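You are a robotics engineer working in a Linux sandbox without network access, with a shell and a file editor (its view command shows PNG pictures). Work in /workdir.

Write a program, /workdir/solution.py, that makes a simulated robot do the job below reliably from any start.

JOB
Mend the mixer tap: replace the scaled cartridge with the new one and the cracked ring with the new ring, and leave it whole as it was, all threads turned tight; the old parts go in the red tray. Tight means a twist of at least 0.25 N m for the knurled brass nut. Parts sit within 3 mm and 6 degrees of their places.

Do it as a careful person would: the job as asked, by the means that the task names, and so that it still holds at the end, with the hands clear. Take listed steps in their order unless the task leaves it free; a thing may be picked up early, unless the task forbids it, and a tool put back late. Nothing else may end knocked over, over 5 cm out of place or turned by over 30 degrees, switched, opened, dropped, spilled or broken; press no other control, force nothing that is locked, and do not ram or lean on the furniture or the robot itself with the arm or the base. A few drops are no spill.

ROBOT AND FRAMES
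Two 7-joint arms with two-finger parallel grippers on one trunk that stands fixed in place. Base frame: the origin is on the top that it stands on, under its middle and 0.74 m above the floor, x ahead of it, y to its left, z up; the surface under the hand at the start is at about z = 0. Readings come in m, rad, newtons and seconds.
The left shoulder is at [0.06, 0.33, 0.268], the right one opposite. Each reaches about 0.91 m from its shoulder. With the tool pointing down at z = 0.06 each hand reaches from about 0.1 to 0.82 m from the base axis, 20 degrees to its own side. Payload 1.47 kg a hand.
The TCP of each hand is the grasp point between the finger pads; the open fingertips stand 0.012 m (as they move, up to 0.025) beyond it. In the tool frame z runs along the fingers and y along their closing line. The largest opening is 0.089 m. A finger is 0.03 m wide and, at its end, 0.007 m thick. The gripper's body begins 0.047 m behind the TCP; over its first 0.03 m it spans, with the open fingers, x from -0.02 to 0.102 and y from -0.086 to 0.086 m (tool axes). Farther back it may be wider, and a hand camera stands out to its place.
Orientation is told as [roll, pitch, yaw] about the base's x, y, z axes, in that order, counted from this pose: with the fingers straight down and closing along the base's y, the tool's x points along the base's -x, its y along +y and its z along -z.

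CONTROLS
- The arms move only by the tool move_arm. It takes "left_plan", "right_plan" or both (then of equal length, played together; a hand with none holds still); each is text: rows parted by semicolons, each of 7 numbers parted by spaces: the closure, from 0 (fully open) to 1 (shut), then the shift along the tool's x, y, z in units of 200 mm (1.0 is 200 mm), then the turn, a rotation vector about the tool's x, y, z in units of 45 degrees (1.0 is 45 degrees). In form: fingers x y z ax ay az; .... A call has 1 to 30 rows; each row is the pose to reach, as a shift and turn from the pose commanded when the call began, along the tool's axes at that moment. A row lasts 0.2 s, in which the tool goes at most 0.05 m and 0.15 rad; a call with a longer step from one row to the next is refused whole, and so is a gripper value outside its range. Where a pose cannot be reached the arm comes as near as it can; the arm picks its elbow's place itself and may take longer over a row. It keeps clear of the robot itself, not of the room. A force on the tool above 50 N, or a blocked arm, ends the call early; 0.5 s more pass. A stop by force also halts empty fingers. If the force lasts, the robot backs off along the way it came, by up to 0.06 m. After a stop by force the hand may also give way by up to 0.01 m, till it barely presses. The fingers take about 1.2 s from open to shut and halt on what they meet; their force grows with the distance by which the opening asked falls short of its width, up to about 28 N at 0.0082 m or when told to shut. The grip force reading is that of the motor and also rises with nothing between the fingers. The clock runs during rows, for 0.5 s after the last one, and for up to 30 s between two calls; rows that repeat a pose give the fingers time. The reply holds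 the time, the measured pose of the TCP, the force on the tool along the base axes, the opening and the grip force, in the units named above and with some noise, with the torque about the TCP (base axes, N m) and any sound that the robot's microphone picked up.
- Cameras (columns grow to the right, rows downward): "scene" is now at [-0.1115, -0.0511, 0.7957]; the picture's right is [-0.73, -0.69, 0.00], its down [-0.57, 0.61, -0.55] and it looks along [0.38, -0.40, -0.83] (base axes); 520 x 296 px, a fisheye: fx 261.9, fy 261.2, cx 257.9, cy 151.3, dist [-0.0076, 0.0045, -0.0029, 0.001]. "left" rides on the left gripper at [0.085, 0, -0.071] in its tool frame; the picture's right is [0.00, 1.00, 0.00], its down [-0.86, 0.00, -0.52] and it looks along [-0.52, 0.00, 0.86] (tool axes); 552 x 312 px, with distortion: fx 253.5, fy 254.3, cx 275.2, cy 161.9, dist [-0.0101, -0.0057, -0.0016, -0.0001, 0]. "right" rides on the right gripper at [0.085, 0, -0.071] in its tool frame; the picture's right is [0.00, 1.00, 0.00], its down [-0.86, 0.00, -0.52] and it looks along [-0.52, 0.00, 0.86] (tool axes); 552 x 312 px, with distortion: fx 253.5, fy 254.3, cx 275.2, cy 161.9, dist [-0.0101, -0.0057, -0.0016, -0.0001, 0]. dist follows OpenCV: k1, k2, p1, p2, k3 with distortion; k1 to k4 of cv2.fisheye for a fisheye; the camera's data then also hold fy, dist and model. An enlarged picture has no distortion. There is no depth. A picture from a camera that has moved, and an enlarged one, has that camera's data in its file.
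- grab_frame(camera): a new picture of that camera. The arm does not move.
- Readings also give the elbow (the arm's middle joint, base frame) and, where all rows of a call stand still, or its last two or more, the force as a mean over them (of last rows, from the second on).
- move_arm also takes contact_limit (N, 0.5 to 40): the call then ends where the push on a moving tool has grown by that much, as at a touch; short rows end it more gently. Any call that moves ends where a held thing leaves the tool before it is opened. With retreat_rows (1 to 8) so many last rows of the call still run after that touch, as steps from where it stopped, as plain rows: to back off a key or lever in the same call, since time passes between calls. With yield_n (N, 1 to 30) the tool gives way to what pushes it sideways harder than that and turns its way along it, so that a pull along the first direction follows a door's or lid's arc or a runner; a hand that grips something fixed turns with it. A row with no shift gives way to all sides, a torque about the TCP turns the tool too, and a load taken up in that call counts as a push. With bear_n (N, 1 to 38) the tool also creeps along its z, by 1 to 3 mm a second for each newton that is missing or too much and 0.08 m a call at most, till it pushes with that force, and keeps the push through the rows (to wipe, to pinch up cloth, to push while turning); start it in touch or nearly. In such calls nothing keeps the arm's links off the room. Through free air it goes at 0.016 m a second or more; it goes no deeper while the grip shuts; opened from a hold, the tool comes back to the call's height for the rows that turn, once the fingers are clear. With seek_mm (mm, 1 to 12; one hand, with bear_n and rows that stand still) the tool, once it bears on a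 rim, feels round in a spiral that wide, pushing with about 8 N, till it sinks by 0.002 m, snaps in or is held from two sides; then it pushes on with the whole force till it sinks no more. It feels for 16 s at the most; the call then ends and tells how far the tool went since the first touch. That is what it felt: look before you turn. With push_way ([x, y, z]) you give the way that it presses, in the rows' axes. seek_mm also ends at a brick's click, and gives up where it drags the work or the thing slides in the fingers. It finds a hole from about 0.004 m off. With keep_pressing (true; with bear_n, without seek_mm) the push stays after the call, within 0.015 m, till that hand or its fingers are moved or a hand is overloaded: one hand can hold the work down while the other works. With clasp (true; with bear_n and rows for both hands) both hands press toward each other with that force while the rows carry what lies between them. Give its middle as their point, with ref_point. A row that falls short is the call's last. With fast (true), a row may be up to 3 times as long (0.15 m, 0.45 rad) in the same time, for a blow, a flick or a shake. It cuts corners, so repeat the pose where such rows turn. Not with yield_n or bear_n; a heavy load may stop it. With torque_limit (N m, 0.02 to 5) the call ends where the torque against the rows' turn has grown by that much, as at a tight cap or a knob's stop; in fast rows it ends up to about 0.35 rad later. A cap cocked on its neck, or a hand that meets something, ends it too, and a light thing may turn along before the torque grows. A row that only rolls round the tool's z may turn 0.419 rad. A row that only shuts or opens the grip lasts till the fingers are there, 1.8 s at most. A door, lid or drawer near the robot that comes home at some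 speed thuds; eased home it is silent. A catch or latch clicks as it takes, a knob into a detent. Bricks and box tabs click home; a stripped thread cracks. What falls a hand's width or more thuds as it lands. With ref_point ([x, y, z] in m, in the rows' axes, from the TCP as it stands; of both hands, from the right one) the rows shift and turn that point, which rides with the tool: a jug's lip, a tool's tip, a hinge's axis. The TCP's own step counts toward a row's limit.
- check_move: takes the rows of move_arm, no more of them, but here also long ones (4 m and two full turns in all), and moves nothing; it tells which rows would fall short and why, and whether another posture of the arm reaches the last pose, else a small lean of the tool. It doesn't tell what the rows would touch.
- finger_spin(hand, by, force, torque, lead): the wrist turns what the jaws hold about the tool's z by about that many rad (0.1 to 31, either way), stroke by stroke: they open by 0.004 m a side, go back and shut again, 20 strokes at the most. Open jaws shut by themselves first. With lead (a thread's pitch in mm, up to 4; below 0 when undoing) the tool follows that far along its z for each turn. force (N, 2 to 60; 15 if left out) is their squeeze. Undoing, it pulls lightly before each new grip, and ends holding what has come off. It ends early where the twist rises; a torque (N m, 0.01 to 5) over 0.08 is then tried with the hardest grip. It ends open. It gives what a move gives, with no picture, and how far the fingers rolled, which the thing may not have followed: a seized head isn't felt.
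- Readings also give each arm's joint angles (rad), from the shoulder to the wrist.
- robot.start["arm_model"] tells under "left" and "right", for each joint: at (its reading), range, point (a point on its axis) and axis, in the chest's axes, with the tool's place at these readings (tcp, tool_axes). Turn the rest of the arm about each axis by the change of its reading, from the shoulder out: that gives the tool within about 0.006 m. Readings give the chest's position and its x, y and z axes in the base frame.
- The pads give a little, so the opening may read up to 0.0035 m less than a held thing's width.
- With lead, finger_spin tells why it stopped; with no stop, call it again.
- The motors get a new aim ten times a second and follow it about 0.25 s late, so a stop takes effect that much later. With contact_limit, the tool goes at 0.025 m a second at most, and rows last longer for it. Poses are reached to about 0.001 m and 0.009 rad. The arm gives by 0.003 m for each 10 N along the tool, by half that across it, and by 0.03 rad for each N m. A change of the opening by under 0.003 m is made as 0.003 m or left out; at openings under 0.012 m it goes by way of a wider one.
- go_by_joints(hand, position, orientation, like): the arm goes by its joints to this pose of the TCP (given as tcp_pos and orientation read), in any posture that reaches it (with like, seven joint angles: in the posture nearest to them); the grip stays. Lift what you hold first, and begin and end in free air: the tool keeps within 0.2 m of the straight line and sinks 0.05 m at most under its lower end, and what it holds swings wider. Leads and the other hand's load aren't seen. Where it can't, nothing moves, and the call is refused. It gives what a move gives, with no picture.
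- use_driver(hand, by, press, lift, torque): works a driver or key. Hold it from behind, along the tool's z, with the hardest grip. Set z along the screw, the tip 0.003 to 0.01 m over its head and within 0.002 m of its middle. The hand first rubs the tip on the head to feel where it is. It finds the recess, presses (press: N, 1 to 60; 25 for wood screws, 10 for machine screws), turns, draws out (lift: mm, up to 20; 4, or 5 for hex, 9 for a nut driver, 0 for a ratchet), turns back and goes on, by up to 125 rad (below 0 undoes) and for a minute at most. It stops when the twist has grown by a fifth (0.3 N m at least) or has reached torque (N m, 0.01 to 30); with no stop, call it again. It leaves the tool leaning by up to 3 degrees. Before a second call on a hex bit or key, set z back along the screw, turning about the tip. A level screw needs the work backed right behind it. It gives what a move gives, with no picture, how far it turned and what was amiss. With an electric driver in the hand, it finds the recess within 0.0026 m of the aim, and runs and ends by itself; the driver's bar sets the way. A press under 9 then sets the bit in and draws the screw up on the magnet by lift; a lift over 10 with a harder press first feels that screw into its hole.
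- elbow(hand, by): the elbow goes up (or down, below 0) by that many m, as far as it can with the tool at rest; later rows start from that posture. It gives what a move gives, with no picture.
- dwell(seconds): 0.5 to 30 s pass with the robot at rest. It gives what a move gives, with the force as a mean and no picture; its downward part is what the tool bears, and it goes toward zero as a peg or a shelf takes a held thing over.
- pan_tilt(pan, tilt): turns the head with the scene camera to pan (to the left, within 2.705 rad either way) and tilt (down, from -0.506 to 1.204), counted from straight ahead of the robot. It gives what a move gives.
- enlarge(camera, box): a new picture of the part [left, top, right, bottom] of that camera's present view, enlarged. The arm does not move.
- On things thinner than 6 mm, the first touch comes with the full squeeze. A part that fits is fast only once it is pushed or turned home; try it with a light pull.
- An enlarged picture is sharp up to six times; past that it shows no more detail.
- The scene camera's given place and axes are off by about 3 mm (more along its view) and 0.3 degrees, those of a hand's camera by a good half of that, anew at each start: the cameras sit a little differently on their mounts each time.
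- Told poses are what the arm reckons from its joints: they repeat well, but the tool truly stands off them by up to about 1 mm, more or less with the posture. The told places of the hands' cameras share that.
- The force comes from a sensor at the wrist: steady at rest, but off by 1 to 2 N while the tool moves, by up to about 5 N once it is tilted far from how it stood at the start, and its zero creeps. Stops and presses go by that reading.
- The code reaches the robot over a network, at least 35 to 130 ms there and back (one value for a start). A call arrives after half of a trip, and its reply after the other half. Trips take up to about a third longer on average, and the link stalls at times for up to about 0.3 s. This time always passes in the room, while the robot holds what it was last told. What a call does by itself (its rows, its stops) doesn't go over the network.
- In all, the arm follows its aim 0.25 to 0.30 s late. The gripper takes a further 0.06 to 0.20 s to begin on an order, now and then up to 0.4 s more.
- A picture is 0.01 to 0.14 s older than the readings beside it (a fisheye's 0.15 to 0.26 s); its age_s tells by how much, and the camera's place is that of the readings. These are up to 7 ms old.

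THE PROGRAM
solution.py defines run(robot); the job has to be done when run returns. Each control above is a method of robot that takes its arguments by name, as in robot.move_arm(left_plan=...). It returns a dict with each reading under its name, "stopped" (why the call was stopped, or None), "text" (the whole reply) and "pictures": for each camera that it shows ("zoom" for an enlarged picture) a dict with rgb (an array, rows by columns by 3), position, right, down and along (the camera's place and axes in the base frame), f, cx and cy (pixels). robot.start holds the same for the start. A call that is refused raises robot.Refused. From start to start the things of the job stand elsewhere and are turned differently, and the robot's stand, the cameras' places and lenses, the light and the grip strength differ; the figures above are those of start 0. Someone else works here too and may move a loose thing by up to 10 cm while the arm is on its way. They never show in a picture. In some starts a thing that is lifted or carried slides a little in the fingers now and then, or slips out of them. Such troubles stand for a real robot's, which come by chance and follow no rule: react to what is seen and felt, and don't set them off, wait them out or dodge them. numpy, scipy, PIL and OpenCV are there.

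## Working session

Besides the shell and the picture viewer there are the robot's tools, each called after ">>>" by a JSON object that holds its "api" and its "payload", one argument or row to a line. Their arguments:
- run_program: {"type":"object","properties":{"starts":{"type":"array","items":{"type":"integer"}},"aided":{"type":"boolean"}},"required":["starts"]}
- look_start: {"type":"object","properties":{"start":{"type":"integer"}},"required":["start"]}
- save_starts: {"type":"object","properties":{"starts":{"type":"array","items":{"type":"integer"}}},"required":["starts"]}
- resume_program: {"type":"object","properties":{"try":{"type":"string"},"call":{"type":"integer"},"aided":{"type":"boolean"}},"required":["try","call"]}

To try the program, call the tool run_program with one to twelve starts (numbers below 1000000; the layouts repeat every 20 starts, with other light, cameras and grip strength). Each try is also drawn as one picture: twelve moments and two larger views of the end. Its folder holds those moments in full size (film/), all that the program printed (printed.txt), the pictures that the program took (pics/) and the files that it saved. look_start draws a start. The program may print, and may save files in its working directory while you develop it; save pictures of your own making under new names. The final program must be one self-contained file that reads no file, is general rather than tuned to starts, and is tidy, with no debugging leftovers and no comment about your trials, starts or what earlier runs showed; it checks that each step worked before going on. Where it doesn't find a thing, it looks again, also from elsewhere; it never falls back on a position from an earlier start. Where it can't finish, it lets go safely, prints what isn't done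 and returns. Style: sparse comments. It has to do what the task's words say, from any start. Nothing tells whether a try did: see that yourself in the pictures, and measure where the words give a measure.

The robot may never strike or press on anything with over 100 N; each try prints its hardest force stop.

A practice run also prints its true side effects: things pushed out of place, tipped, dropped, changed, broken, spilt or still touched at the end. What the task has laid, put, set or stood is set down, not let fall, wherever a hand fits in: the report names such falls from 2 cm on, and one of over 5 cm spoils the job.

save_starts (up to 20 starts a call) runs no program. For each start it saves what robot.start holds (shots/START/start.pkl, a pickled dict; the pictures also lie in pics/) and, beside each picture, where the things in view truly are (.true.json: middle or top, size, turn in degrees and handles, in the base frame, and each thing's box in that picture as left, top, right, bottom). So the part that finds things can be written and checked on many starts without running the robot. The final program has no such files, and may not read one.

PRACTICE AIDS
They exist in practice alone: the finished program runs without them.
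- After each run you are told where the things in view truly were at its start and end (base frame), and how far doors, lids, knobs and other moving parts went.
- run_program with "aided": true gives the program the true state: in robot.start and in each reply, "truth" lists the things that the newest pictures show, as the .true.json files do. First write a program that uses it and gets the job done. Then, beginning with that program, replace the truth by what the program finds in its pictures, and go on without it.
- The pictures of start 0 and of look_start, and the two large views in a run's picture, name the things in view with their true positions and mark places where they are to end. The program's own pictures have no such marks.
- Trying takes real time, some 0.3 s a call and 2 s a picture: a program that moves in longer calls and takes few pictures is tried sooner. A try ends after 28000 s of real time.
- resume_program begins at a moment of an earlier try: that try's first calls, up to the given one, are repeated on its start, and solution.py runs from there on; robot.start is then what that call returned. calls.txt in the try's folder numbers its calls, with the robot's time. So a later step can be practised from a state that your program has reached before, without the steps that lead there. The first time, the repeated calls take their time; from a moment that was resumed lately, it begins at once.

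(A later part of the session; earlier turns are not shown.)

```bash
cd /workdir && cat dev/p3.py && sed -n 1,330p dev/p4.py
```

```text
# ---------------------------------------------------------------- the arms

HOVER, CLEAR, CRUISE, HIGH = 0.115, 0.17, 0.2, 0.26


class Arm:
    def __init__(self, robot, hand):
        self.robot, self.hand = robot, hand
        self.side = 1 if hand == "left" else -1
        self.shoulder = np.array([0.06, 0.33 * self.side])
        self.closure = self.load = 0.0
        self.fix, self.calibrated = np.zeros(6), False
        self.take_over(robot.start)
        self.lens = robot.start["pictures"][hand]
        camera = View(self.lens)
        self.mount = self.R.T @ (camera.place - self.place), self.R.T @ camera.axes

    def take_over(self, reply):
        self.reply = reply
        self.place, self.R = self.tcp, self.axes

    def reading(self, name):
        return np.array(self.reply[f"{self.hand}_{name}"], float)

    @property
    def tcp(self):
        return self.reading("tcp_pos")

    @property
    def axes(self):
        return Rotation.from_euler("xyz", self.reading("orientation")).as_matrix() @ DOWN

    @property
    def yaw(self):
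        return yaw_of(self.R)

    @property
    def gap(self):
        return float(self.reading("finger_gap"))

    @property
    def push(self):
        return self.reading("contact_force")[2]

    @property
    def twist(self):
        return self.reading("moment")[2]

    def distance(self, xy):
        return np.linalg.norm(xy - self.shoulder, axis=-1)

    def azimuth(self, place):
        return bearing((np.asarray(place)[..., :2] - self.shoulder).T)

    def ease(self, xy, yaw):
        """How far the wrist stays from its end stop, where the camera faces the shoulder."""
        return np.abs(wrap(yaw - self.azimuth(xy)))

    def winding(self, place, yaw):
        """How far the wrist has to turn for the pose, without passing its end stop."""
        wound = PI + self.side * self.reading("joint angles")[6]
        wound += wrap(self.yaw - self.azimuth(self.place) - wound)
        return (yaw - self.azimuth(place)) % (2 * PI) - wound

    def go(self, *places, yaw=None, pitch=0.0, gap=None, step=0.045, rest=1, **options):
        """Moves in straight lines through the places; returns whether the move was stopped."""
        corners = np.array([self.place, *places], float)
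        marks = np.cumsum(np.r_[0, np.linalg.norm(np.diff(corners, axis=0), axis=1) + 1e-6])
        share = np.linspace(0, 1, 300)
        path = np.array([np.interp(share * marks[-1], marks, axis) for axis in corners.T]).T
        turn, lean = 0 * share, np.zeros(3)
        if yaw is not None:
            turn = share * self.winding(path[-1], yaw) + np.unwrap(self.azimuth(path)) - self.azimuth(path[0])
            rest_of_turn = self.R.T @ about_z(-turn[-1]) @ pointing_down(yaw, pitch)
            lean = Rotation.from_matrix(rest_of_turn).as_rotvec()
        if gap is not None:
            self.closure = float(np.clip(1 - gap / FULL_GAP, 0, 1))
        step = min(step, 0.025) if self.load else step
        angle = np.abs(np.diff(turn)) + np.linalg.norm(lean) * share[1]
        rows = np.cumsum(np.r_[0, np.maximum(marks[-1] * share[1] / step, angle / 0.135) + 1e-9])
        ends = np.r_[np.linspace(0, rows[-1], int(np.ceil(rows[-1])) + 1)[1:], np.full(rest, rows[-1])]
        poses = [(np.array([np.interp(end, rows, axis) for axis in path.T]),
                  about_z(np.interp(end, rows, turn)) @ self.R
                  @ Rotation.from_rotvec(np.interp(end, rows, share) * lean).as_matrix()) for end in ends]
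        size = 30 if np.abs(turn).max() < 2.4 else 20
        return any(self.play(poses[k:k + size], options) for k in range(0, len(poses), size))

    def play(self, poses, options):
        rows = [[self.closure, *(self.R.T @ (place - self.place) / 0.2),
                 *(Rotation.from_matrix(self.R.T @ R).as_rotvec() / (PI / 4))] for place, R in poses]
        plan = ";".join(" ".join(f"{value:.5f}" for value in row) for row in rows)
        self.reply = self.robot.move_arm(**{self.hand + "_plan": plan}, **options)
        self.place, self.R = poses[-1]
        short = "out of reach" in self.reply["text"]
        if short or self.reply["stopped"] or "bear_n" in options or "yield_n" in options:
            self.take_over(self.reply)
        elif np.linalg.norm(self.reading("contact_force")) < 2:
            slack = Rotation.from_matrix(self.R.T @ self.axes).as_rotvec()
            self.place = self.place + 0.4 * (self.tcp - self.place)
            self.R = self.R @ Rotation.from_rotvec(0.4 * slack).as_matrix()
        stopped = self.reply["stopped"] or ""
        parted = "left the tool" in stopped
        if self.load and (parted or self.gap < self.load - 0.005):
            raise Slipped("it slipped out of the fingers")
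        if short:
            raise Miss(f"the {self.hand} hand cannot reach {np.round(poses[-1][0], 2)}")
        if stopped and not options and not parted:
            raise Miss(f"the {self.hand} hand was stopped on its way")
        return bool(stopped)

    def go_to_height(self, z, **options):
        return self.go([*self.place[:2], z], **options)

    def rise(self, by):
        z = self.tcp[2] + by
        if self.go_to_height(z, rest=0):
            self.go_to_height(z, rest=0)

    def back_off(self, by):
        """Draws the hand back along its fingers and up, and points it down."""
        away = self.place + self.R @ [0, 0, -by]
        self.go(away, [*away[:2], HIGH], step=0.02, rest=0)
        self.go(self.place, yaw=self.yaw)

    def straighten(self):
        """Raises an elbow that has drifted aside, and turns back a wrist that has flipped over."""
        roll, bend = self.reading("joint angles")[4:6]
        if bend > 0 and abs(roll) > 0.5:
            self.take_over(self.robot.elbow(hand=self.hand, by=0.3))
        elif bend < 0 and not self.load:
            place = [0.32, 0.3 * self.side, 0.38]
            with suppress(Miss):
                self.go(place)
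            self.take_over(self.robot.go_by_joints(hand=self.hand, position=place, orientation=[0, 0, PI],
                                                   like=[0, -0.7, 0, 2.2, 0, 1.6, 0]))

    def aim(self, place, yaw):
        """Goes to the pose and takes out what the arm falls short of it."""
        self.go(place, yaw=yaw)
        if np.linalg.norm((self.tcp - place)[:2]) > 0.0006:
            self.go(place, yaw=yaw)

    def touch_down(self, z, force=4):
        return self.go_to_height(z, step=0.004, contact_limit=force)

    def set_gap(self, gap):
        self.load = 0.0
        self.go(gap=gap, rest=0)

    def spin(self, **options):
        self.load = 0.0
        self.take_over(self.robot.finger_spin(hand=self.hand, **options))
        self.closure = 1 - self.gap / FULL_GAP
        return self.reply["stopped"] or ""

    def frame(self):
        return View(self.robot.grab_frame(camera=self.hand)["pictures"][self.hand], self.fix)

    def close_up(self, foot, radius, height):
        """An enlarged picture of an upright cylinder of space, or None if that is out of view."""
        right, down, along = (self.axes @ self.mount[1]).T
        whole = View(dict(self.lens, position=self.tcp + self.axes @ self.mount[0],
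                          right=right, down=down, along=along), self.fix)
        rim = radius * unit(np.arange(12) * PI / 6).T
        pixels = whole.pixel([foot + [*xy, z] for xy in rim for z in (0, height)])
        size = self.lens["rgb"].shape[1::-1]
        low, high = np.clip(pixels.min(0), 0, size), np.clip(pixels.max(0), 0, size)
        if (high - low).min() < 8:
            return None
        half = np.maximum((high - low) / 2, 46)
        middle = np.clip((low + high) / 2, half, size - half)
        box = [int(v) for v in (*(middle - half), *(middle + half))]
        return View(self.robot.enlarge(camera=self.hand, box=box)["pictures"]["zoom"], self.fix)


# ---------------------------------------------------------------- the job

@dataclass(eq=False)
class Part:
    name: str
    rank: int                # how many parts go into the tap before it
    outline: Callable
    profile: tuple           # (r, z) in mm, from its foot round to its top
    tilts: dict              # how it may come to rest, in groups that look alike, and the score that shows it
    radius: float
    height: float
    width: float             # where the fingers take it
    hold: float              # the TCP's height over its foot in the grip
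    crown: float             # where fingertips meet it from above, over its foot
    seat: float              # its foot's height in the tap ...
    entry: float             # ... where it may first meet the tap
    guided: float            # ... and from where the tap guides it
    push: float = 0.0        # the force that the grip can push it on with, if it is a push fit
    sides: int = 0           # how many ways the fingers can take it; 0 if round
    handle: tuple = ()
    fitted: Callable = None  # its outline in the tap, if that differs
    pose: Pose = None        # where it stands when loose; a score of 0 means somewhere near there
    proud: float = 0.0       # how far over its seat it stands when in the tap

    @property
    def footprint(self):
        return [(0, self.radius), *self.handle]

    @property
    def opening(self):
        return self.width + (0.016 if self.height < 0.01 else 0.022)


LYING, LEANING = PI / 2, 0.4


def lever():
    return Part("lever", 4, lever_outline, ((5.5, 0), (19, 0), (17.5, 20.7), (0, 24.3)),
                {(0,): 0.5, (PI, LYING, -LYING): 0.22},
                radius=0.019, height=0.028, width=0.038, hold=0.028, crown=0.0215,
                seat=0.133, entry=0.144, guided=0.141, push=15, sides=2,
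                handle=((0.035, 0.012), (0.055, 0.012), (0.078, 0.012)))


def cover():
    return Part("cover", 3, cover_outline, ((24.4, 0), (26.5, 0), (26.4, 31.2), (8.9, 36)),
                {(0, PI): 0.28, (LYING,): 0.22, (LEANING, PI - LEANING): 0.25},
                radius=0.027, height=0.036, width=0.054, hold=0.032, crown=0.036,
                seat=0.095, entry=0.124, guided=0.105, push=8, fitted=cover_and_stem_outline)


def nut():
    return Part("nut", 2, nut_outline, ((20, 0), (23, 0), (23, 26), (11, 26)),
                {(0, PI): 0.4, (LYING,): 0.26, (LEANING, PI - LEANING): 0.33},
                radius=0.023, height=0.026, width=0.046, hold=0.028, crown=0.026,
                seat=0.098, entry=0.12, guided=0.108)


def ring(name):
    return Part(name, 1, ring_outline, ((11, 0), (17, 0), (17, 8), (11, 8)), {(0,): 0.42, (LEANING,): 0.33},
                radius=0.017, height=0.008, width=0.034, hold=0.026, crown=0.008,
                seat=0.112, entry=0.122, guided=0.116)


def cartridge(name):
    profile = (0, 0), (15, 0), (15, 34), (10, 34), (10, 44), (5.3, 44), (5.3, 66), (0, 66)
    return Part(name, 0, cartridge_outline, profile, {(0,): 0.2, (LYING,): 0.23},
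                radius=0.019, height=0.066, width=0.009, hold=0.071, crown=0.066,
                seat=0.078, entry=0.107, guided=0.102, push=30, sides=4, fitted=stem_outline)


ALL_YAWS = np.arange(24) * PI / 12
LOOKOUTS = ((0.42, 0.22, -0.36), (0.24, 0.14, -0.22), (0.33, 0.4, -0.55), (0.35, 0.1, -0.2))
COLLAR = 0.107
FINGERTIP = 0.025
SLANT, STEEP = 0.65, 0.95
TIGHT = 0.35


@dataclass(eq=False)
class Hold:
    """A way to take a fallen part."""
    place: np.ndarray
    yaw: float
    turn: float             # from the yaw at which the wrist can tip the part
    gap: float
    least: float            # the fingers' gap when they have it
    pitch: float = 0.0
    tips: bool = False


def holds(part, pose):
    """The ways to take a part as it rests, round its body or by its handle."""
    lying, inverted, handle = abs(pose.tilt) == LYING, pose.tilt == PI, pose.yaw + abs(pose.tilt)
    half = part.height / 2 if lying else part.radius
    raised = 0.007 * (pose.place[2] == TRAY_FLOOR and part.height > 0.02)
    for pitch, k in product((-SLANT, 0.0, SLANT), range(12)):
        yaw, z = pose.yaw + k * PI / 6, raised + (0.03 if pitch else 0.026)
        if part.handle and inverted:
            k, z = (k + 3) % 6, z + 0.009
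        turn = k * PI / 6 if part.handle or pose.tilt % PI else 0
        along_handle = part.handle and abs(np.sin(yaw - handle)) < 0.1
        if along_handle and not pitch:
            yield Hold(pose.place + [*0.06 * unit(handle), 0.026], yaw, turn, 0.04, 0.004)
        if along_handle or inverted or not part.handle:
            tips = not turn and (lying or inverted) and (pitch < 0 or lying and not (pitch or part.sides))
            place = pose.place + [*tips * np.sign(pitch) * (0.027 - half) * unit(yaw), z]
            gap = 0.02 + max(2 * part.radius, lying * part.height * abs(np.sin(turn)))
            yield Hold(place, yaw, turn, gap, 0.75 * min(2 * part.radius, part.height), pitch, tips)


class Job:
    def __init__(self, robot):
        self.robot, self.arms = robot, (Arm(robot, "left"), Arm(robot, "right"))
        self.lever, self.cover, self.nut = lever(), cover(), nut()
        self.old_ring, self.new_ring = ring("cracked ring"), ring("new ring")
        self.old_cartridge, self.new_cartridge = cartridge("scaled cartridge"), cartridge("new cartridge")
        self.stack = [self.old_cartridge, self.old_ring, self.nut, self.cover, self.lever]
        self.parts = self.stack + [self.new_cartridge, self.new_ring]
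        self.steps = [(step, part) for step, parts in (
            (self.find_spare, (self.new_ring, self.new_cartridge)),
            (self.put_aside, (self.lever, self.cover, self.nut)),
            (self.discard, (self.old_ring, self.old_cartridge)),
            (self.fit_on, (self.new_cartridge, self.new_ring, self.nut, self.cover, self.lever))) for part in parts]
        self.arm = self.table = self.held = self.grip = self.bias = None
        self.failed_at = []

    @property
    def tap(self):
        return self.table.tap

    def in_tap(self, part):
        return Pose(np.r_[self.tap.xy, part.seat + part.proud], self.tap.yaw)

    def summit(self):
        return max([COLLAR] + [part.seat + part.proud + part.height for part in self.stack])

    def standing(self):
        return [part for part in self.parts if part.pose and part.pose.score]

    def failures(self, xy):
        """How often the hand has failed to take or leave a part there."""
        return sum(np.linalg.norm(xy - place, axis=-1) < 0.03 for place in self.failed_at)

    def lose(self, part, xy):
        """Notes that the part has to be looked for, from that place on."""
        self.stack = [other for other in self.stack if other is not part]
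        self.held, part.pose, part.proud = None, Pose(np.r_[xy, 0]), 0.0

    # ---- getting about

    def survey(self):
        """Looks straight down from both hands till the tap and the trays are found."""
        views, top = [], None
        for arm in self.arms:
            arm.go_to_height(0.43, rest=0)
        for k, (x, left, right) in enumerate(LOOKOUTS):
            for arm, y in zip(self.arms, (left, right)):
                arm.go([x, y, 0.43], yaw=PI, pitch=0.545)
                views.append(arm.frame())
                top = top or self.spot_lever(arm, views[-1], self.lever.seat)
            if k and top:
                self.table = Table(views, Pose(np.r_[top.xy, 0], top.yaw))
                if self.table.red_tray and self.table.parts_tray:
                    return
        if not (top and self.table.red_tray):
            raise Trouble("the tap or the red tray is not in sight")

    def heights(self, xy=None, but=None):
        at_tap = xy is not None and np.linalg.norm(xy - self.tap.xy) < 0.02
        return self.table.heights([part for part in self.standing() if part is not but],
                                  0.097 if at_tap else self.summit())

    def strained(self, xy, yaw, pitch, margin=0.0):
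        """Whether the pitched tool puts the wrist over the leaflet, too near a shoulder or too far from its own."""
        wrist = xy + 0.25 * np.sin(pitch) * np.moveaxis(unit(yaw), 0, -1)
        spare = np.min([self.table.before_leaflet(wrist), 0.61 - self.arm.distance(wrist),
                        *[arm.distance(wrist) - 0.27 for arm in self.arms]], 0)
        return (spare < margin) & (pitch != 0)

    def merit(self, xy, z, gap, yaws, but=None, pitch=0.0):
        """How well the hand fits in at each of the yaws; below 0 where it does not."""
        arm = self.arm
        clear = room(self.heights(xy, but), hand_discs(z, gap, pitch), xy[None], yaws)[:, 0]
        ease, turn = arm.ease(xy, yaws), np.abs([arm.winding(xy, yaw) for yaw in yaws])
        rims = [self.table.rim(xy + gap / 2 * unit(yaws + side).T) for side in (PI / 2, -PI / 2)]
        unfit = (ease < 0.35) | self.strained(xy, yaws, pitch) | (np.ptp(rims, 0) > z - FINGERTIP - 0.005 * abs(pitch))
        return np.minimum(clear, 0.025) + 0.004 * np.minimum(ease, 1.2) - 0.0003 * turn - unfit

    def best_yaw(self, xy, z, gap):
        return ALL_YAWS[self.merit(xy, z, gap, ALL_YAWS).argmax()]

    def free_place(self, discs, stances=((0, 0),)):
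        """A place near the tap and a yaw with room for the discs, where the tool can be turned and pitched so."""
        arm, table, yaws = self.arm, self.table, ALL_YAWS[::2]
        places = CELLS[::3, ::3].reshape(-1, 2)
        places = places[(places[:, 0] > 0.16) & (table.before_leaflet(places) > -0.03) & (arm.distance(places) < 0.59)
                        & (np.minimum(*[other.distance(places) for other in self.arms]) > 0.25)
                        & (np.linalg.norm(places - self.tap.xy, axis=1) < 0.68)]
        clutter = np.maximum(self.heights(), 0.025 * (table.taken | (table.floor(CELLS) > 0)))
        merit = np.minimum(room(clutter, discs, places, yaws), 0.022)
        merit -= 0.03 * (np.linalg.norm(places - self.tap.xy, axis=1) + self.failures(places))
        merit -= 0.0007 * np.abs([arm.winding(places, yaw) for yaw in yaws])
        for turn, pitch in stances:
            tool = yaws[:, None] + turn
            merit -= (arm.ease(places, tool) < 0.8) | self.strained(places, tool, pitch, 0.025)
        i, j = np.unravel_index(merit.argmax(), merit.shape)
        return places[j], yaws[i]

    def open_air(self, xy):
        """The nearest place that the hand can cruise to: within reach, between the trunk and the leaflet."""
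        arm, leaflet = self.arm, self.table.leaflet
        xy = np.maximum(xy, [0.19, -np.inf])
        xy = arm.shoulder + (xy - arm.shoulder) * np.clip(1, 0.21 / arm.distance(xy), 0.65 / arm.distance(xy))
        return xy + min(0, self.table.before_leaflet(xy)) * unit(leaflet.yaw) if leaflet else xy

    def travel(self, xy, z, yaw, gap=None):
        """Goes over the things on the table, round the arm's own post."""
        arm = self.arm
        here, hand = arm.place[:2], dict(yaw=yaw, gap=gap)
        if np.linalg.norm(xy - here) < 0.055 and abs(arm.winding(xy, yaw)) < 0.3:
            level = max(z, arm.place[2])
            arm.go([*here, level], [*xy, level], [*xy, z], rest=2, **hand)
            return
        level = max(CRUISE, self.summit() + 0.035)
        if arm.place[2] < level - 0.002:
            arm.go([*here, max(arm.place[2], CLEAR)], [*self.open_air(here), level], rest=0)
        arm.straighten()
        a, b, level = self.open_air(arm.place[:2]), self.open_air(xy), max(level, arm.place[2])
        share = np.clip((arm.shoulder - a) @ (b - a) / ((b - a) @ (b - a) + 1e-9), 0, 1)
        arm.go([*a, level], [*self.open_air(a + share * (b - a)), level], [*b, level], rest=0, **hand)
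        arm.straighten()
        arm.go([*b, max(z, CRUISE)], [*xy, max(z, CLEAR)], [*xy, z], rest=2, **hand)

    def withdraw(self, arm):
        xy, z = arm.place[:2], arm.place[2]
        inward = arm.shoulder + min(0.6, arm.distance(xy)) * unit(arm.azimuth(xy))
        if z < 0.33:
            arm.go([*xy, max(z, CRUISE)], [*inward, 0.33], rest=0)
        arm.go([0.3, 0.52 * arm.side, 0.42], yaw=PI)

    def use_arm_for(self, *places):
        """Keeps the arm at work if it reaches the places with ease, else takes the nearer."""
        def stretch(arm):
            return max(arm.distance(xy) for xy in (self.tap.xy, *places))

        arm = self.arm if self.arm and stretch(self.arm) < 0.65 else min(self.arms, key=stretch)
        if arm is not self.arm:
            self.withdraw(next(other for other in self.arms if other is not arm))
            self.arm = arm
        if not arm.calibrated:
            self.calibrate()

    # ---- seeing and feeling

    def spot_lever(self, arm, view, z):
        for xy in dot_hints(view, z + DOTS, 3):
            guess = Pose(np.r_[xy, z])
            near = arm.close_up(guess.place, 0.03, 0.03)
            pose = near and find_dots(near, guess, 0.03)
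            if pose:
                return pose
        return None

    def measure(self, part, guess, reach, view=None):
        """The part's pose from a close-up, if it stands within `reach` of the guess; None is the bare tap."""
        radius, height = (part.radius, part.height) if part else (0.019, 0)
        view = view or self.arm.close_up(guess.place, radius + reach + 0.003, height)
        if view is None:
            return None
        if part is self.lever:
            return find_dots(view, guess, reach + 0.01)
        outline = collar_outline if not part else part.fitted if part.fitted and part in self.stack else part.outline
        pose = fit(view, outline, guess, (reach, reach, 0), 0.15 if not part or part.sides else 0)
        return pose if pose.score > 0.11 + 4 * reach else None

    def tap_top(self):
        """The tap's topmost part and its pose; None stands for the collar."""
        if self.stack:
            return self.stack[-1], self.in_tap(self.stack[-1])
        return None, Pose(np.r_[self.tap.xy, COLLAR], self.tap.yaw)

    def sight_plate(self, lost=False):
        """Finds the tap by its base plate; it may have been turned, or pushed away."""
        middle = self.tap.xy + 0.04 * unit(self.tap.yaw)
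        yaw = self.best_yaw(middle, 0.25, FULL_GAP)
        self.travel(self.open_air(middle + 0.03 * unit(yaw)), 0.25, yaw, None if self.held else FULL_GAP)
        view = self.arm.frame()
        pose = fit(view, plate_outline, self.tap, (0.006, 0.006, 0), 0.5, step=0.003)
        far = lost and fit(view, plate_outline, self.tap, (0.11, 0.11, 0), 0.5, step=0.003)
        if far and far.score > 1.5 * pose.score:
            pose = far
        if pose.score > 0.16:
            self.table.tap = pose

    def sight_tap(self, yaw):
        """Hovers by the tap, so that nothing held hides it, and finds its topmost part anew."""
        held = self.held
        z = self.summit() + (held.hold + 0.024 if held else 0.04)
        aside = np.array([0.03, 0.04 * bool(held.handle)] if held else [0, 0])
        for turn, reach in ((0, 0.007), (0, 0.02), (1.2, 0.01)):
            yaw += turn * np.sign(wrap(yaw - self.arm.azimuth(self.tap.xy)))
            if turn:
                self.sight_plate(lost=True)
            self.travel(self.tap.xy + turned(aside, yaw), z, yaw, None if held else FULL_GAP)
            top, guess = self.tap_top()
            pose = self.measure(top, guess, reach)
            if pose and top and top.proud:
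                return pose
            if pose:
                keyed = not top or top is self.lever
                self.table.tap = Pose(np.r_[pose.xy, 0], pose.yaw if keyed else self.tap.yaw)
                return Pose(pose.place, self.tap.yaw, pose.score)
        if top and top.proud:
            return guess
        raise Miss("the tap does not look as it should")

    def sight_red_tray(self, yaw):
        tray = self.table.red_tray
        self.travel(self.open_air(tray.xy - 0.02 * unit(yaw)), CRUISE, yaw, None if self.held else FULL_GAP)
        self.table.red_tray = find_tray(from_above([self.arm.frame()], redness, 0.02), 0.6) or tray
        return self.table.red_tray

    def calibrate(self):
        """Finds the camera's true mounting from those views of the tap, taken all round it, that agree."""
        arm, sights = self.arm, []
        top, guess = self.tap_top()
        level = guess.place[2] + (DOTS if top is self.lever else top.crown if top else 0)
```

```bash
cd /workdir && sed -n 331,835p dev/p4.py && cat dev/p5.py
```

```text
        turns = [0.6, 1.9, 3.2, 4.5, 5.7]
        if abs(arm.winding(self.tap.xy, arm.azimuth(self.tap.xy) + turns[0])) > PI:
            turns.reverse()
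        for turn, z in zip(turns, (0.235, 0.2, 0.235, 0.2, 0.2)):
            self.travel(self.tap.xy, z, arm.azimuth(self.tap.xy) + turn, FULL_GAP)
            view = arm.close_up(np.r_[self.tap.xy, level - 0.026], 0.042, 0.03)
            pose = view and self.measure(top, guess, 0.012, view)
            if pose:
                sights.append((view.picture, view.pixel([*pose.xy, level])))
        if len(sights) < 3:
            self.sight_plate(lost=True)
            raise Miss("the tap cannot be seen well enough")

        def misfit(x, *some):
            misses = [View(picture, x[:6]).point(pixel, level) - x[6:] for picture, pixel in some]
            return np.r_[np.ravel(misses) / 0.0002, x[:3] / 0.002, x[3:6] / 0.003]

        results = [least_squares(misfit, np.r_[arm.fix, self.tap.xy], x_scale=0.001, args=some)
                   for count in range(3, len(sights) + 1) for some in combinations(sights, count)]
        x = min(results, key=lambda result: result.cost - 3 * len(result.fun)).x
        arm.fix, arm.calibrated = x[:6], True
        self.table.tap = Pose(np.r_[x[6:], 0], self.tap.yaw)

    def feel_for(self, part, margin, force=0):
        """Finds by a touch from above, or a push of that force, whether and how high the part sits in the tap."""
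        arm = self.arm
        seated = part.seat + part.crown + FINGERTIP
        near = np.linalg.norm(arm.place[:2] - self.tap.xy) < 0.02
        self.travel(self.tap.xy, seated + margin, arm.yaw if near else self.best_yaw(self.tap.xy, seated, 0))
        arm.set_gap(0 if part.sides else 0.026)
        touched = arm.touch_down(seated - 0.005) and arm.tcp[2] > seated - 0.003
        for _ in range(2 if touched and force else 0):
            arm.go(rest=8, bear_n=force, yield_n=3)
            snapped = "snap" in arm.reply["text"]
            arm.rise(0.01)
            arm.aim([*self.tap.xy, arm.place[2]], arm.yaw)
            arm.touch_down(seated - 0.005)
            if snapped:
                break
        proud = arm.tcp[2] - seated
        arm.rise(0.02)
        if proud < -0.0025:
            return False
        part.pose, part.proud = None, proud if proud > 0.002 else 0.0
        self.stack.append(part)
        return True

    # ---- finding loose parts

    def search(self, part):
        """Looks for a loose part round about where it was, from several sides, then again less strictly."""
        middle = part.pose.xy
        for strictness, away, turn, tilts in product((1, 0.7), (0, 0.2), (PI, PI / 2, -PI / 2, 0.6), part.tilts):
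            with suppress(Miss):
                xy = middle + away * unit(self.arm.azimuth(middle) + turn)
                pose = self.look_out(part, tilts, strictness * part.tilts[tilts], xy, turn)
                if pose:
                    return pose
        raise Trouble(f"the {part.name} is not to be found")

    def look_out(self, part, tilts, least, xy, turn):
        over = self.open_air(xy)
        self.travel(over, 0.235, self.arm.azimuth(over) + turn, FULL_GAP)
        guesses = [guess for guess in self.candidates(part, tilts, xy) if guess.score > 0.8 * least]
        while guesses:
            alike = [guess for guess in guesses if np.linalg.norm(guess.xy - guesses[0].xy) < 0.04]
            guesses = [guess for guess in guesses if guess not in alike]
            pose = self.confirm(part, alike, turn)
            pose = pose.score > least + 0.07 * self.failures(pose.xy) and self.orient(part, pose)
            if pose:
                return pose
        return None

    def examine(self, part, guess, reach):
        if part is self.lever and not guess.tilt:
            return self.measure(part, guess, 0.015) or Pose(guess.place)
        extent = 0.085 if part.handle else max(part.radius, part.height / 2) + 0.01
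        view = self.arm.close_up(guess.place, extent, max(part.height, 2 * part.radius * abs(np.sin(guess.tilt))))
        return judge(view, part.profile, guess, reach, bool(part.handle)) if view else Pose(guess.place)

    def candidates(self, part, tilts, xy):
        """Poses round xy that look like the part from where the hand is, the best first."""
        arm, view = self.arm, self.arm.frame()
        if part is self.lever and tilts == (0,):
            pose = self.spot_lever(arm, view, 0)
            return [Pose(np.r_[pose.xy, self.table.floor(pose.xy)], pose.yaw, pose.score)] if pose else []
        places = xy + grid(steps(0.17, 0.002), steps(0.17, 0.002)).reshape(-1, 2)
        places = places[~self.table.under_leaflet(places, -0.02)]
        for known in [self.tap] + [other.pose for other in self.standing()]:
            places = places[np.linalg.norm(places - known.xy, axis=1) > 0.028]
        if LEANING in tilts:
            places = places[room(self.heights(), [(0, 0, part.radius, 0)], places, [0])[0] < 0.002]
        if not len(places):
            return []
        places = np.c_[places, self.table.floor(places) * (LEANING not in tilts)]
        poses = [self.examine(part, guess, 0.005) for tilt in tilts for guess in scan(view, part.profile, tilt, places)]
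        return sorted(poses, key=lambda pose: -pose.score)

    def confirm(self, part, guesses, turn):
        """Looks at a place from another side, where only the true one of the guesses still fits."""
        arm, xy = self.arm, self.open_air(guesses[0].xy)
        self.travel(xy, CRUISE, arm.azimuth(xy) + turn + 1.4 * np.sign(turn))
        poses = [self.examine(part, guess, 0.002) for guess in guesses]
        for guess, pose in zip(guesses, poses):
            pose.score = (guess.score + 2 * pose.score) / 3
        return max(poses, key=lambda pose: pose.score)

    def orient(self, part, guess):
        """Finds what a first look does not tell: which end of a part is its top, and how a cartridge is turned."""
        if part.sides == 4 and guess.tilt:
            reverse = Pose(guess.place + [*0.032 * unit(guess.yaw), 0], guess.yaw + PI, tilt=LYING)
            return max((self.examine(part, pose, 0.004) for pose in (guess, reverse)), key=lambda pose: pose.score)
        if part.sides == 4:
            return self.find_turn(part, guess)
        if part in (self.nut, self.cover) and guess.tilt == LYING:
            return Pose(guess.place, self.find_foot(part, guess), guess.score, LYING)
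        if part in (self.nut, self.cover) and not guess.tilt % PI:
            view = self.arm.close_up(guess.place, part.radius + 0.01, part.height)
            upright = not view or fit(view, lambda eye: arc(*part.profile[-1]), guess, (0.002, 0.002, 0)).score > 0.36
            return Pose(guess.place, guess.yaw, guess.score, 0 if upright else PI)
        return guess

    def find_foot(self, part, guess):
        """The way that the foot of a lying nut or cover points: as it was laid, or by a look at one end."""
        arm = self.arm
        if part.pose.tilt == LYING:
            return guess.yaw + whole(part.pose.yaw - guess.yaw, 2)
        ends = {yaw: self.open_air(guess.xy - 0.08 * unit(yaw)) for yaw in (guess.yaw, guess.yaw + PI)}
        yaw = max(ends, key=lambda yaw: (guess.xy - ends[yaw]) @ unit(yaw) + min(arm.ease(ends[yaw], yaw), 0.4))
        self.travel(ends[yaw], CRUISE, yaw)
        view = arm.close_up(guess.place, part.radius + 0.01, 2 * part.radius)
        return yaw if view and shows_bore(view, part.profile, Pose(guess.place, yaw, tilt=LYING)) else yaw + PI

    def find_turn(self, part, guess):
        """A standing cartridge's pose, turned by its square stem or, if it is to go in, by its lug; or None."""
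        arm, yaw = self.arm, self.arm.yaw
        if part is self.new_cartridge:
            self.travel(self.open_air(guess.xy + 0.07 * unit(yaw)), CRUISE, yaw)
        view = arm.close_up(guess.place, part.radius + 0.008, part.height)
        if not view or part is self.old_cartridge:
            return view and fit(view, cartridge_outline, guess, (0.003, 0.003, 0), PI / 4)
        pose = fit(view, shoulder_outline, guess, (0.004, 0.004, 0))
        pose.yaw = lug_yaw(view, pose.place)
        return None if pose.yaw is None else pose

    def locate(self, part):
        """Finds a part that is not where it was, in the tap or on the table, and there stands it free."""
        if not part.pose or part.pose.score:
            return
        self.use_arm_for(part.pose.xy)
        by_tap = np.linalg.norm(part.pose.xy - self.tap.xy) < 0.11
        if by_tap and part.rank == len(self.stack) and self.feel_for(part, 0.06):
            return
        for k in range(9):
            pose = self.search(part)
            self.use_arm_for(pose.xy)
            if not pose.tilt and self.grasp(part, pose)[1] > 0 and self.failures(pose.xy) < 2:
                part.pose = pose
                return
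            self.lose(part, pose.xy)
            if not (part is self.lever and abs(pose.tilt) == LYING and self.topple(part, pose)):
                self.rescue(part, pose, -0.012 - 0.005 * k)
        raise Trouble(f"the {part.name} cannot be stood up")

    # ---- standing fallen parts up

    def topple(self, part, pose):
        """Pushes a part that lies on its side over onto its foot; returns whether there was room for that."""
        arm, way = self.arm, np.r_[np.sign(pose.tilt) * unit(pose.yaw), 0]
        start = pose.place - (part.height / 2 + 0.02) * way + [0, 0, 1.65 * part.radius + FINGERTIP]
        end, yaws = start + (part.height + 0.022) * way + [0, 0, 0.008], pose.yaw + ALL_YAWS[::6]
        merit = self.merit(start[:2], start[2], 0, yaws)
        if merit.max() < 0:
            return False
        self.travel(start[:2], start[2] + 0.04, yaws[merit.argmax()], 0)
        blocked = arm.touch_down(start[2]) or arm.go(start + 0.015 * way, end, step=0.003, contact_limit=8)
        arm.rise(0.06)
        return not blocked

    def drag(self, part, pose):
        """Draws a part that cannot be taken away from what hems it in, with the fingertips on its top."""
        arm, floor, ways = self.arm, pose.place[2], unit(ALL_YAWS).T
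        clear = room(self.heights(), [(0, 0, 0, floor + 0.004)], pose.xy + 0.012 * ways, [0])
        way = ways[clear.argmax()]
        xy, z = pose.xy + 0.008 * way, floor + part.crown + FINGERTIP
        merit = self.merit(xy, z, 0, ALL_YAWS) + self.merit(xy + 0.03 * way, z, 0, ALL_YAWS)
        self.travel(xy, z + 0.045, ALL_YAWS[merit.argmax()], 0)
        if arm.touch_down(floor + FINGERTIP + 0.003):
            arm.go(arm.place + [*0.03 * way, 0], step=0.002, bear_n=4)
        else:
            self.failed_at.append(pose.xy)
        arm.rise(0.06)

    def rate(self, part, hold):
        """How good a hold is; best are those that tip the part toward upright."""
        merit = self.merit(hold.place[:2], hold.place[2], hold.gap, np.array([hold.yaw]), part, hold.pitch)[0]
        return merit + (hold.tips and merit > -0.008) - 0.01 * abs(np.sin(2 * hold.turn)) - 0.005 * abs(hold.pitch)

    def seize(self, hold):
        """Feels its way in along the fingers and shuts them; returns whether they have the part."""
        arm, back = self.arm, pointing_down(hold.yaw, hold.pitch) @ [0, 0, -0.07]
        with suppress(Miss):
            self.travel((hold.place + back)[:2], HIGH, hold.yaw, hold.gap)
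            arm.go(arm.place, yaw=hold.yaw, pitch=hold.pitch)
            arm.go(hold.place + back, hold.place, step=0.01, contact_limit=5)
            if np.linalg.norm(arm.tcp - hold.place) < 0.016:
                arm.set_gap(0)
                if hold.least < arm.gap < hold.gap - 0.018:
                    return True
                arm.set_gap(hold.gap)
            arm.back_off(0.07)
        return False

    def rescue(self, part, pose, least):
        """Takes a part that has fallen over or is hemmed in, and puts it in the open, tipped toward upright."""
        arm, merits = self.arm, {hold: self.rate(part, hold) for hold in holds(part, pose)}
        best = sorted(merits, key=merits.get, reverse=True)[:3]
        hold = next((hold for hold in best if merits[hold] > least and self.seize(hold)), None)
        if not hold:
            self.drag(part, pose)
            return
        self.held, self.grip, arm.load = part, Pose(np.array([0, 0, -0.03])), arm.gap
        last = STEEP if hold.tips else hold.pitch
        stances = (hold.turn, last), (0, -SLANT if pose.tilt and not hold.tips else 0)
        discs = [(*turned(disc[:2], turn), *disc[2:]) for turn, pitch in stances
                 for disc in hand_discs(0.03, hold.gap, pitch)]
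        for a, r, low in [(a, r + 0.025, 0) for a, r in part.footprint] + [(0, 0.125, 0.085)]:
            middle = pose.xy + a * unit(pose.yaw + abs(pose.tilt)) - hold.place[:2]
            discs.append((*turned(middle, hold.turn - hold.yaw), r, low))
        xy, yaw = self.free_place(discs, stances)
        arm.back_off(0.035)
        self.travel(xy, HIGH, yaw + hold.turn)
        arm.go([*xy, 0.12], yaw=yaw + hold.turn, pitch=last)
        arm.touch_down(0.02, 3)
        arm.set_gap(hold.gap)
        self.held, part.pose = None, Pose(np.r_[xy, 0], yaw, tilt=hold.tips * (pose.tilt - LYING))
        arm.back_off(0.1)

    # ---- handling

    def grasp(self, part, pose):
        """The best yaw to take the part at, which also suits the tap, and how well the hand fits in."""
        turns = np.linspace(0, 2 * PI, part.sides or 24, endpoint=False)
        here = self.merit(pose.xy, pose.place[2] + part.hold, part.opening, pose.yaw + turns, part)
        there = self.merit(self.tap.xy, part.seat + part.hold, part.opening, self.tap.yaw + turns)
        merit = here + there - 0.1 * (here < 0)
        if part is self.new_cartridge:
            merit[1::2] += 0.01
        return pose.yaw + turns[merit.argmax()], here[merit.argmax()]

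    def pick(self, part, *then):
        """Takes the part from the tap or the table, with an arm that also reaches where it goes then."""
        self.locate(part)
        place = part.pose or self.in_tap(part)
        self.use_arm_for(place.xy, *then)
        arm, yaw = self.arm, self.grasp(part, place)[0]
        if part in self.stack:
            pose = self.sight_tap(yaw)
        else:
            self.travel(place.xy, place.place[2] + HOVER, yaw, part.opening)
            pose = self.measure(part, place, 0.008)
        if pose and part.sides:
            yaw = pose.yaw + whole(yaw - pose.yaw, part.sides)
        reached = pose and self.reach_round(part, pose, yaw)
        if reached and part is self.nut and part in self.stack:
            self.unscrew()
        elif reached:
            arm.set_gap(0)
        if not (reached and -0.004 < arm.gap - part.width < 0.002):
            arm.set_gap(part.opening)
            if part.pose or part.proud:
                self.lose(part, place.xy)
                self.failed_at.append(place.xy)
            raise Miss(f"the fingers did not get the {part.name}")
        self.held, part.pose, arm.load = part, None, part.width
        if part in self.stack:
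            self.pull_off()

    def reach_round(self, part, pose, yaw):
        """Lowers the open fingers round the part and notes how it stands between them."""
        arm = self.arm
        above = pose.place[2] + part.height + 0.035
        self.travel(pose.xy, above, yaw, part.opening)
        if np.linalg.norm(arm.tcp[:2] - pose.xy) > 0.0006:
            arm.aim([*pose.xy, above], yaw)
        if arm.touch_down(pose.place[2] + part.hold, 6):
            return False
        view = arm.close_up(pose.place, part.radius + 0.006, part.height)
        pose = self.measure(part, pose, 0.003, view) or part.proud and pose
        if pose:
            frame = about_z(yaw_of(arm.axes))
            turn = whole(pose.yaw - yaw, 4) if part.sides == 4 else wrap(pose.yaw - yaw_of(arm.axes))
            self.grip = Pose((pose.place - arm.tcp) @ frame * [1, 0, 1], turn)
            free = pose if part in self.stack else fit(view, part.outline, pose, (0.003, 0.003, 0.003), step=0.0003)
            self.bias = (free.place - pose.place) @ frame
        return bool(pose)

    def unscrew(self):
        """Undoes the nut in long strokes till it follows a light pull."""
        arm = self.arm
        place, yaw = arm.place, arm.azimuth(arm.place) + 0.6
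        for _ in range(9):
            arm.set_gap(self.nut.opening)
            arm.aim(place, yaw)
            arm.set_gap(0)
            if not arm.go(place + [0, 0, 0.0016], yaw=yaw + 5, torque_limit=0.5):
                place = place + [0, 0, 0.0016]
            if all(self.follows(place + [0, 0, lift]) for lift in (0.003, 0.006)):
                return

    def follows(self, place):
        self.arm.go(place, rest=2)
        return self.arm.push > -3

    def pull_off(self):
        """Pulls the held part out of the tap, gently enough that the tap stays standing."""
        arm, part = self.arm, self.held
        start, weight = arm.tcp[2], 2.5
        for _ in range(25):
            arm.go(arm.place + [0, 0, 0.002], rest=0)
            risen = arm.tcp[2] - start
            if risen > 0.003 and arm.push > -weight:
                self.stack, part.proud = [other for other in self.stack if other is not part], 0.0
                return
            if risen > 0.008 and arm.push < -22:
                break
        arm.go_to_height(start, step=0.003)
        self.let_go()
        if part not in self.stack:
            self.lose(part, self.tap.xy)
        raise Miss(f"the {part.name} does not come off")

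    def check_grip(self):
        """Measures how the held part sits in the fingers now; it may have slid."""
        arm, part, grip = self.arm, self.held, self.grip
        yaw = yaw_of(arm.axes)
        guess = Pose(arm.tcp + about_z(yaw) @ grip.place, yaw + grip.yaw)
        view = arm.close_up(guess.place - [0, 0, 0.014], part.radius + 0.006, part.height + 0.02)
        pose = fit(view, part.outline, guess, (0.002, 0.002, 0), 0.25 if part.handle else 0)
        slid = fit(view, part.outline, Pose(guess.place - [0, 0, 0.006], pose.yaw), (0.004, 0.004, 0.012))
        slid.place = slid.place - about_z(yaw) @ self.bias
        if abs(slid.place[2] - guess.place[2]) > 0.0012 and slid.score > 1.1 * pose.score:
            pose = slid
        if pose.score > 0.12:
            self.grip = Pose((pose.place - arm.tcp) @ about_z(yaw), wrap(pose.yaw - yaw))

    def foot(self):
        return self.arm.tcp + about_z(self.arm.yaw) @ self.grip.place

    def let_go(self):
        self.arm.set_gap(max(self.held.opening, self.arm.gap + 0.012))
        self.held = None

    def set_down(self, xy, yaw):
        arm, part = self.arm, self.held
        floor = self.table.floor(xy)
        self.travel(xy, floor + part.hold + 0.028, yaw)
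        self.check_grip()
        arm.touch_down(floor + 0.02, 3)
        guess = Pose(np.r_[self.foot()[:2], floor], yaw + self.grip.yaw)
        self.let_go()
        part.pose = guess
        arm.go_to_height(HOVER, rest=2)
        part.pose = self.measure(part, guess, 0.005) or guess
        if not part.pose.score:
            raise Miss(f"the {part.name} does not stand where it was put")

    def park(self):
        """Stands the held part on a free place near the tap."""
        part, ahead = self.held, np.cos(self.grip.yaw)
        discs = hand_discs(part.hold, part.opening) + [(a * ahead, 0, r, 0) for a, r in part.footprint]
        self.set_down(*self.free_place(discs))
        if part is self.new_cartridge:
            self.lose(part, part.pose.xy)

    def offer(self):
        """Lowers the held part into the tap, turned as it was there, till the tap guides it."""
        arm, part = self.arm, self.held
        for _ in range(2):
            self.sight_tap(self.tap.yaw - self.grip.yaw)
            self.check_grip()
            yaw = self.tap.yaw - self.grip.yaw
            xy, hang = self.tap.xy - turned(self.grip.xy, yaw), -self.grip.place[2]
            self.travel(xy, arm.place[2], yaw)
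            arm.aim([*xy, max(part.entry, self.summit()) + 0.005 + hang], yaw)
            arm.touch_down(part.seat + hang - 0.001)
            if self.foot()[2] > part.guided:
                self.check_grip()
            stuck = np.inf
            while part.guided < self.foot()[2] < stuck - 0.002:
                stuck = self.foot()[2]
                arm.go(rest=1, bear_n=9, seek_mm=3)
            if self.foot()[2] <= part.guided:
                self.table.tap = Pose(np.r_[self.foot()[:2], 0], self.tap.yaw)
                return
        raise Miss(f"the {part.name} does not go in")

    def push_in(self):
        arm, part = self.arm, self.held
        yaw = arm.yaw
        arm.go(rest=12, bear_n=part.push, yield_n=3)
        for turn in (0.06, -0.06, 0.12, -0.12) if part is self.new_cartridge else ():
            if self.foot()[2] > part.seat + 0.003:
                arm.go(arm.place, yaw=yaw + turn, rest=6, bear_n=part.push, yield_n=3)

    def screw_on(self):
        return any(self.arm.spin(by=30, lead=2, force=25, torque=0.1) and self.tighten() for _ in range(5))

    def tighten(self):
        """Turns the nut on in small steps; returns whether the wrist has felt that it is tight."""
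        arm, part = self.arm, self.nut
        yaw = arm.azimuth(arm.place) + 3.5
        arm.go(arm.place, yaw=yaw, gap=part.opening, rest=2)
        pose = self.measure(part, self.in_tap(part), 0.007)
        if not pose:
            return False
        self.table.tap = Pose(pose.place * [1, 1, 0], self.tap.yaw)
        arm.aim(pose.place + [0, 0, part.hold], yaw)
        slack, twists = arm.twist, [0.0]
        arm.set_gap(0)
        for _ in range(40):
            arm.go(arm.place, yaw=arm.yaw - (0.025 if max(twists) > 0.12 else 0.05))
            twists.append(arm.twist - slack)
            if max(twists) > 0.5 or sum(twist > TIGHT for twist in twists) > 5:
                return True
        return False

    # ---- the steps

    def find_spare(self, part):
        tray = self.table.parts_tray
        part.pose = part.pose or Pose(tray.place if tray else 2 * self.tap.place - self.table.red_tray.place)
        self.locate(part)

    def put_aside(self, part):
        self.pick(part)
        self.park()

    def discard(self, part):
        self.pick(part, self.table.red_tray.xy)
        arm, tray = self.arm, self.table.red_tray
        tray = self.sight_red_tray(self.best_yaw(tray.xy, TRAY_FLOOR + part.hold, part.opening))
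        way = unit(tray.yaw) * np.sign(unit(tray.yaw) @ (arm.shoulder - tray.xy))
        xy = tray.xy + (0.042 if part.sides else -0.005) * way
        self.set_down(xy, self.best_yaw(xy, TRAY_FLOOR + part.hold, part.opening))
        if outside(self.sight_red_tray(arm.yaw), part.pose.xy, TRAY) > -part.radius:
            raise Miss(f"the {part.name} is not in the red tray")

    def fit_on(self, part):
        self.locate(part)
        if part in self.stack:
            self.put_aside(part)
        if part.sides:
            self.sight_plate()
        self.pick(part)
        self.offer()
        tight = part is not self.nut or self.screw_on()
        if part.push:
            self.push_in()
        self.let_go()
        self.lose(part, self.tap.xy)
        if not self.feel_for(part, part.guided - part.seat + 0.005, 38 if part.push else 0) or part.proud or not tight:
            raise Miss(f"the {part.name} is not home")

    def persist(self, step, part):
        for tries_left in range(6, -1, -1):
            try:
                if self.held:
                    self.pull_off()
                    self.park()
                return step(part)
            except (Miss, self.robot.Refused) as miss:
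                if isinstance(miss, Slipped):
                    self.lose(part, self.arm.place[:2])
                    self.arm.set_gap(2 * part.radius + 0.02)
                elif self.held:
                    self.failed_at.append(self.arm.place[:2])
                if not tries_left:
                    raise

    def work(self):
        self.survey()
        while self.steps:
            self.persist(*self.steps[0])
            self.steps.pop(0)
        self.sight_tap(self.arm.yaw)
        self.withdraw(self.arm)

    def give_up(self):
        """Puts down what is held, where it is if there is no better way, and takes the hand away."""
        def put_away():
            self.pull_off()
            self.park()

        def put_straight_down():
            self.arm.touch_down(0.02)
            self.let_go()

        for way in (put_away, put_straight_down):
            with suppress(Trouble, self.robot.Refused):
                if self.held:
                    way()
        with suppress(Trouble, self.robot.Refused):
            if self.arm:
                self.withdraw(self.arm)


def run(robot):
    job = Job(robot)
    try:
        job.work()
    except (Trouble, robot.Refused) as trouble:
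        job.give_up()
        left = [f"{step.__name__.replace('_', ' ')} ({part.name})" for step, part in job.steps]
        print(f"Stopped: {trouble}. Not done: {', '.join(left) or 'the last look'}.")
    else:
        print("The tap is mended, and the old parts are in the red tray.")
```

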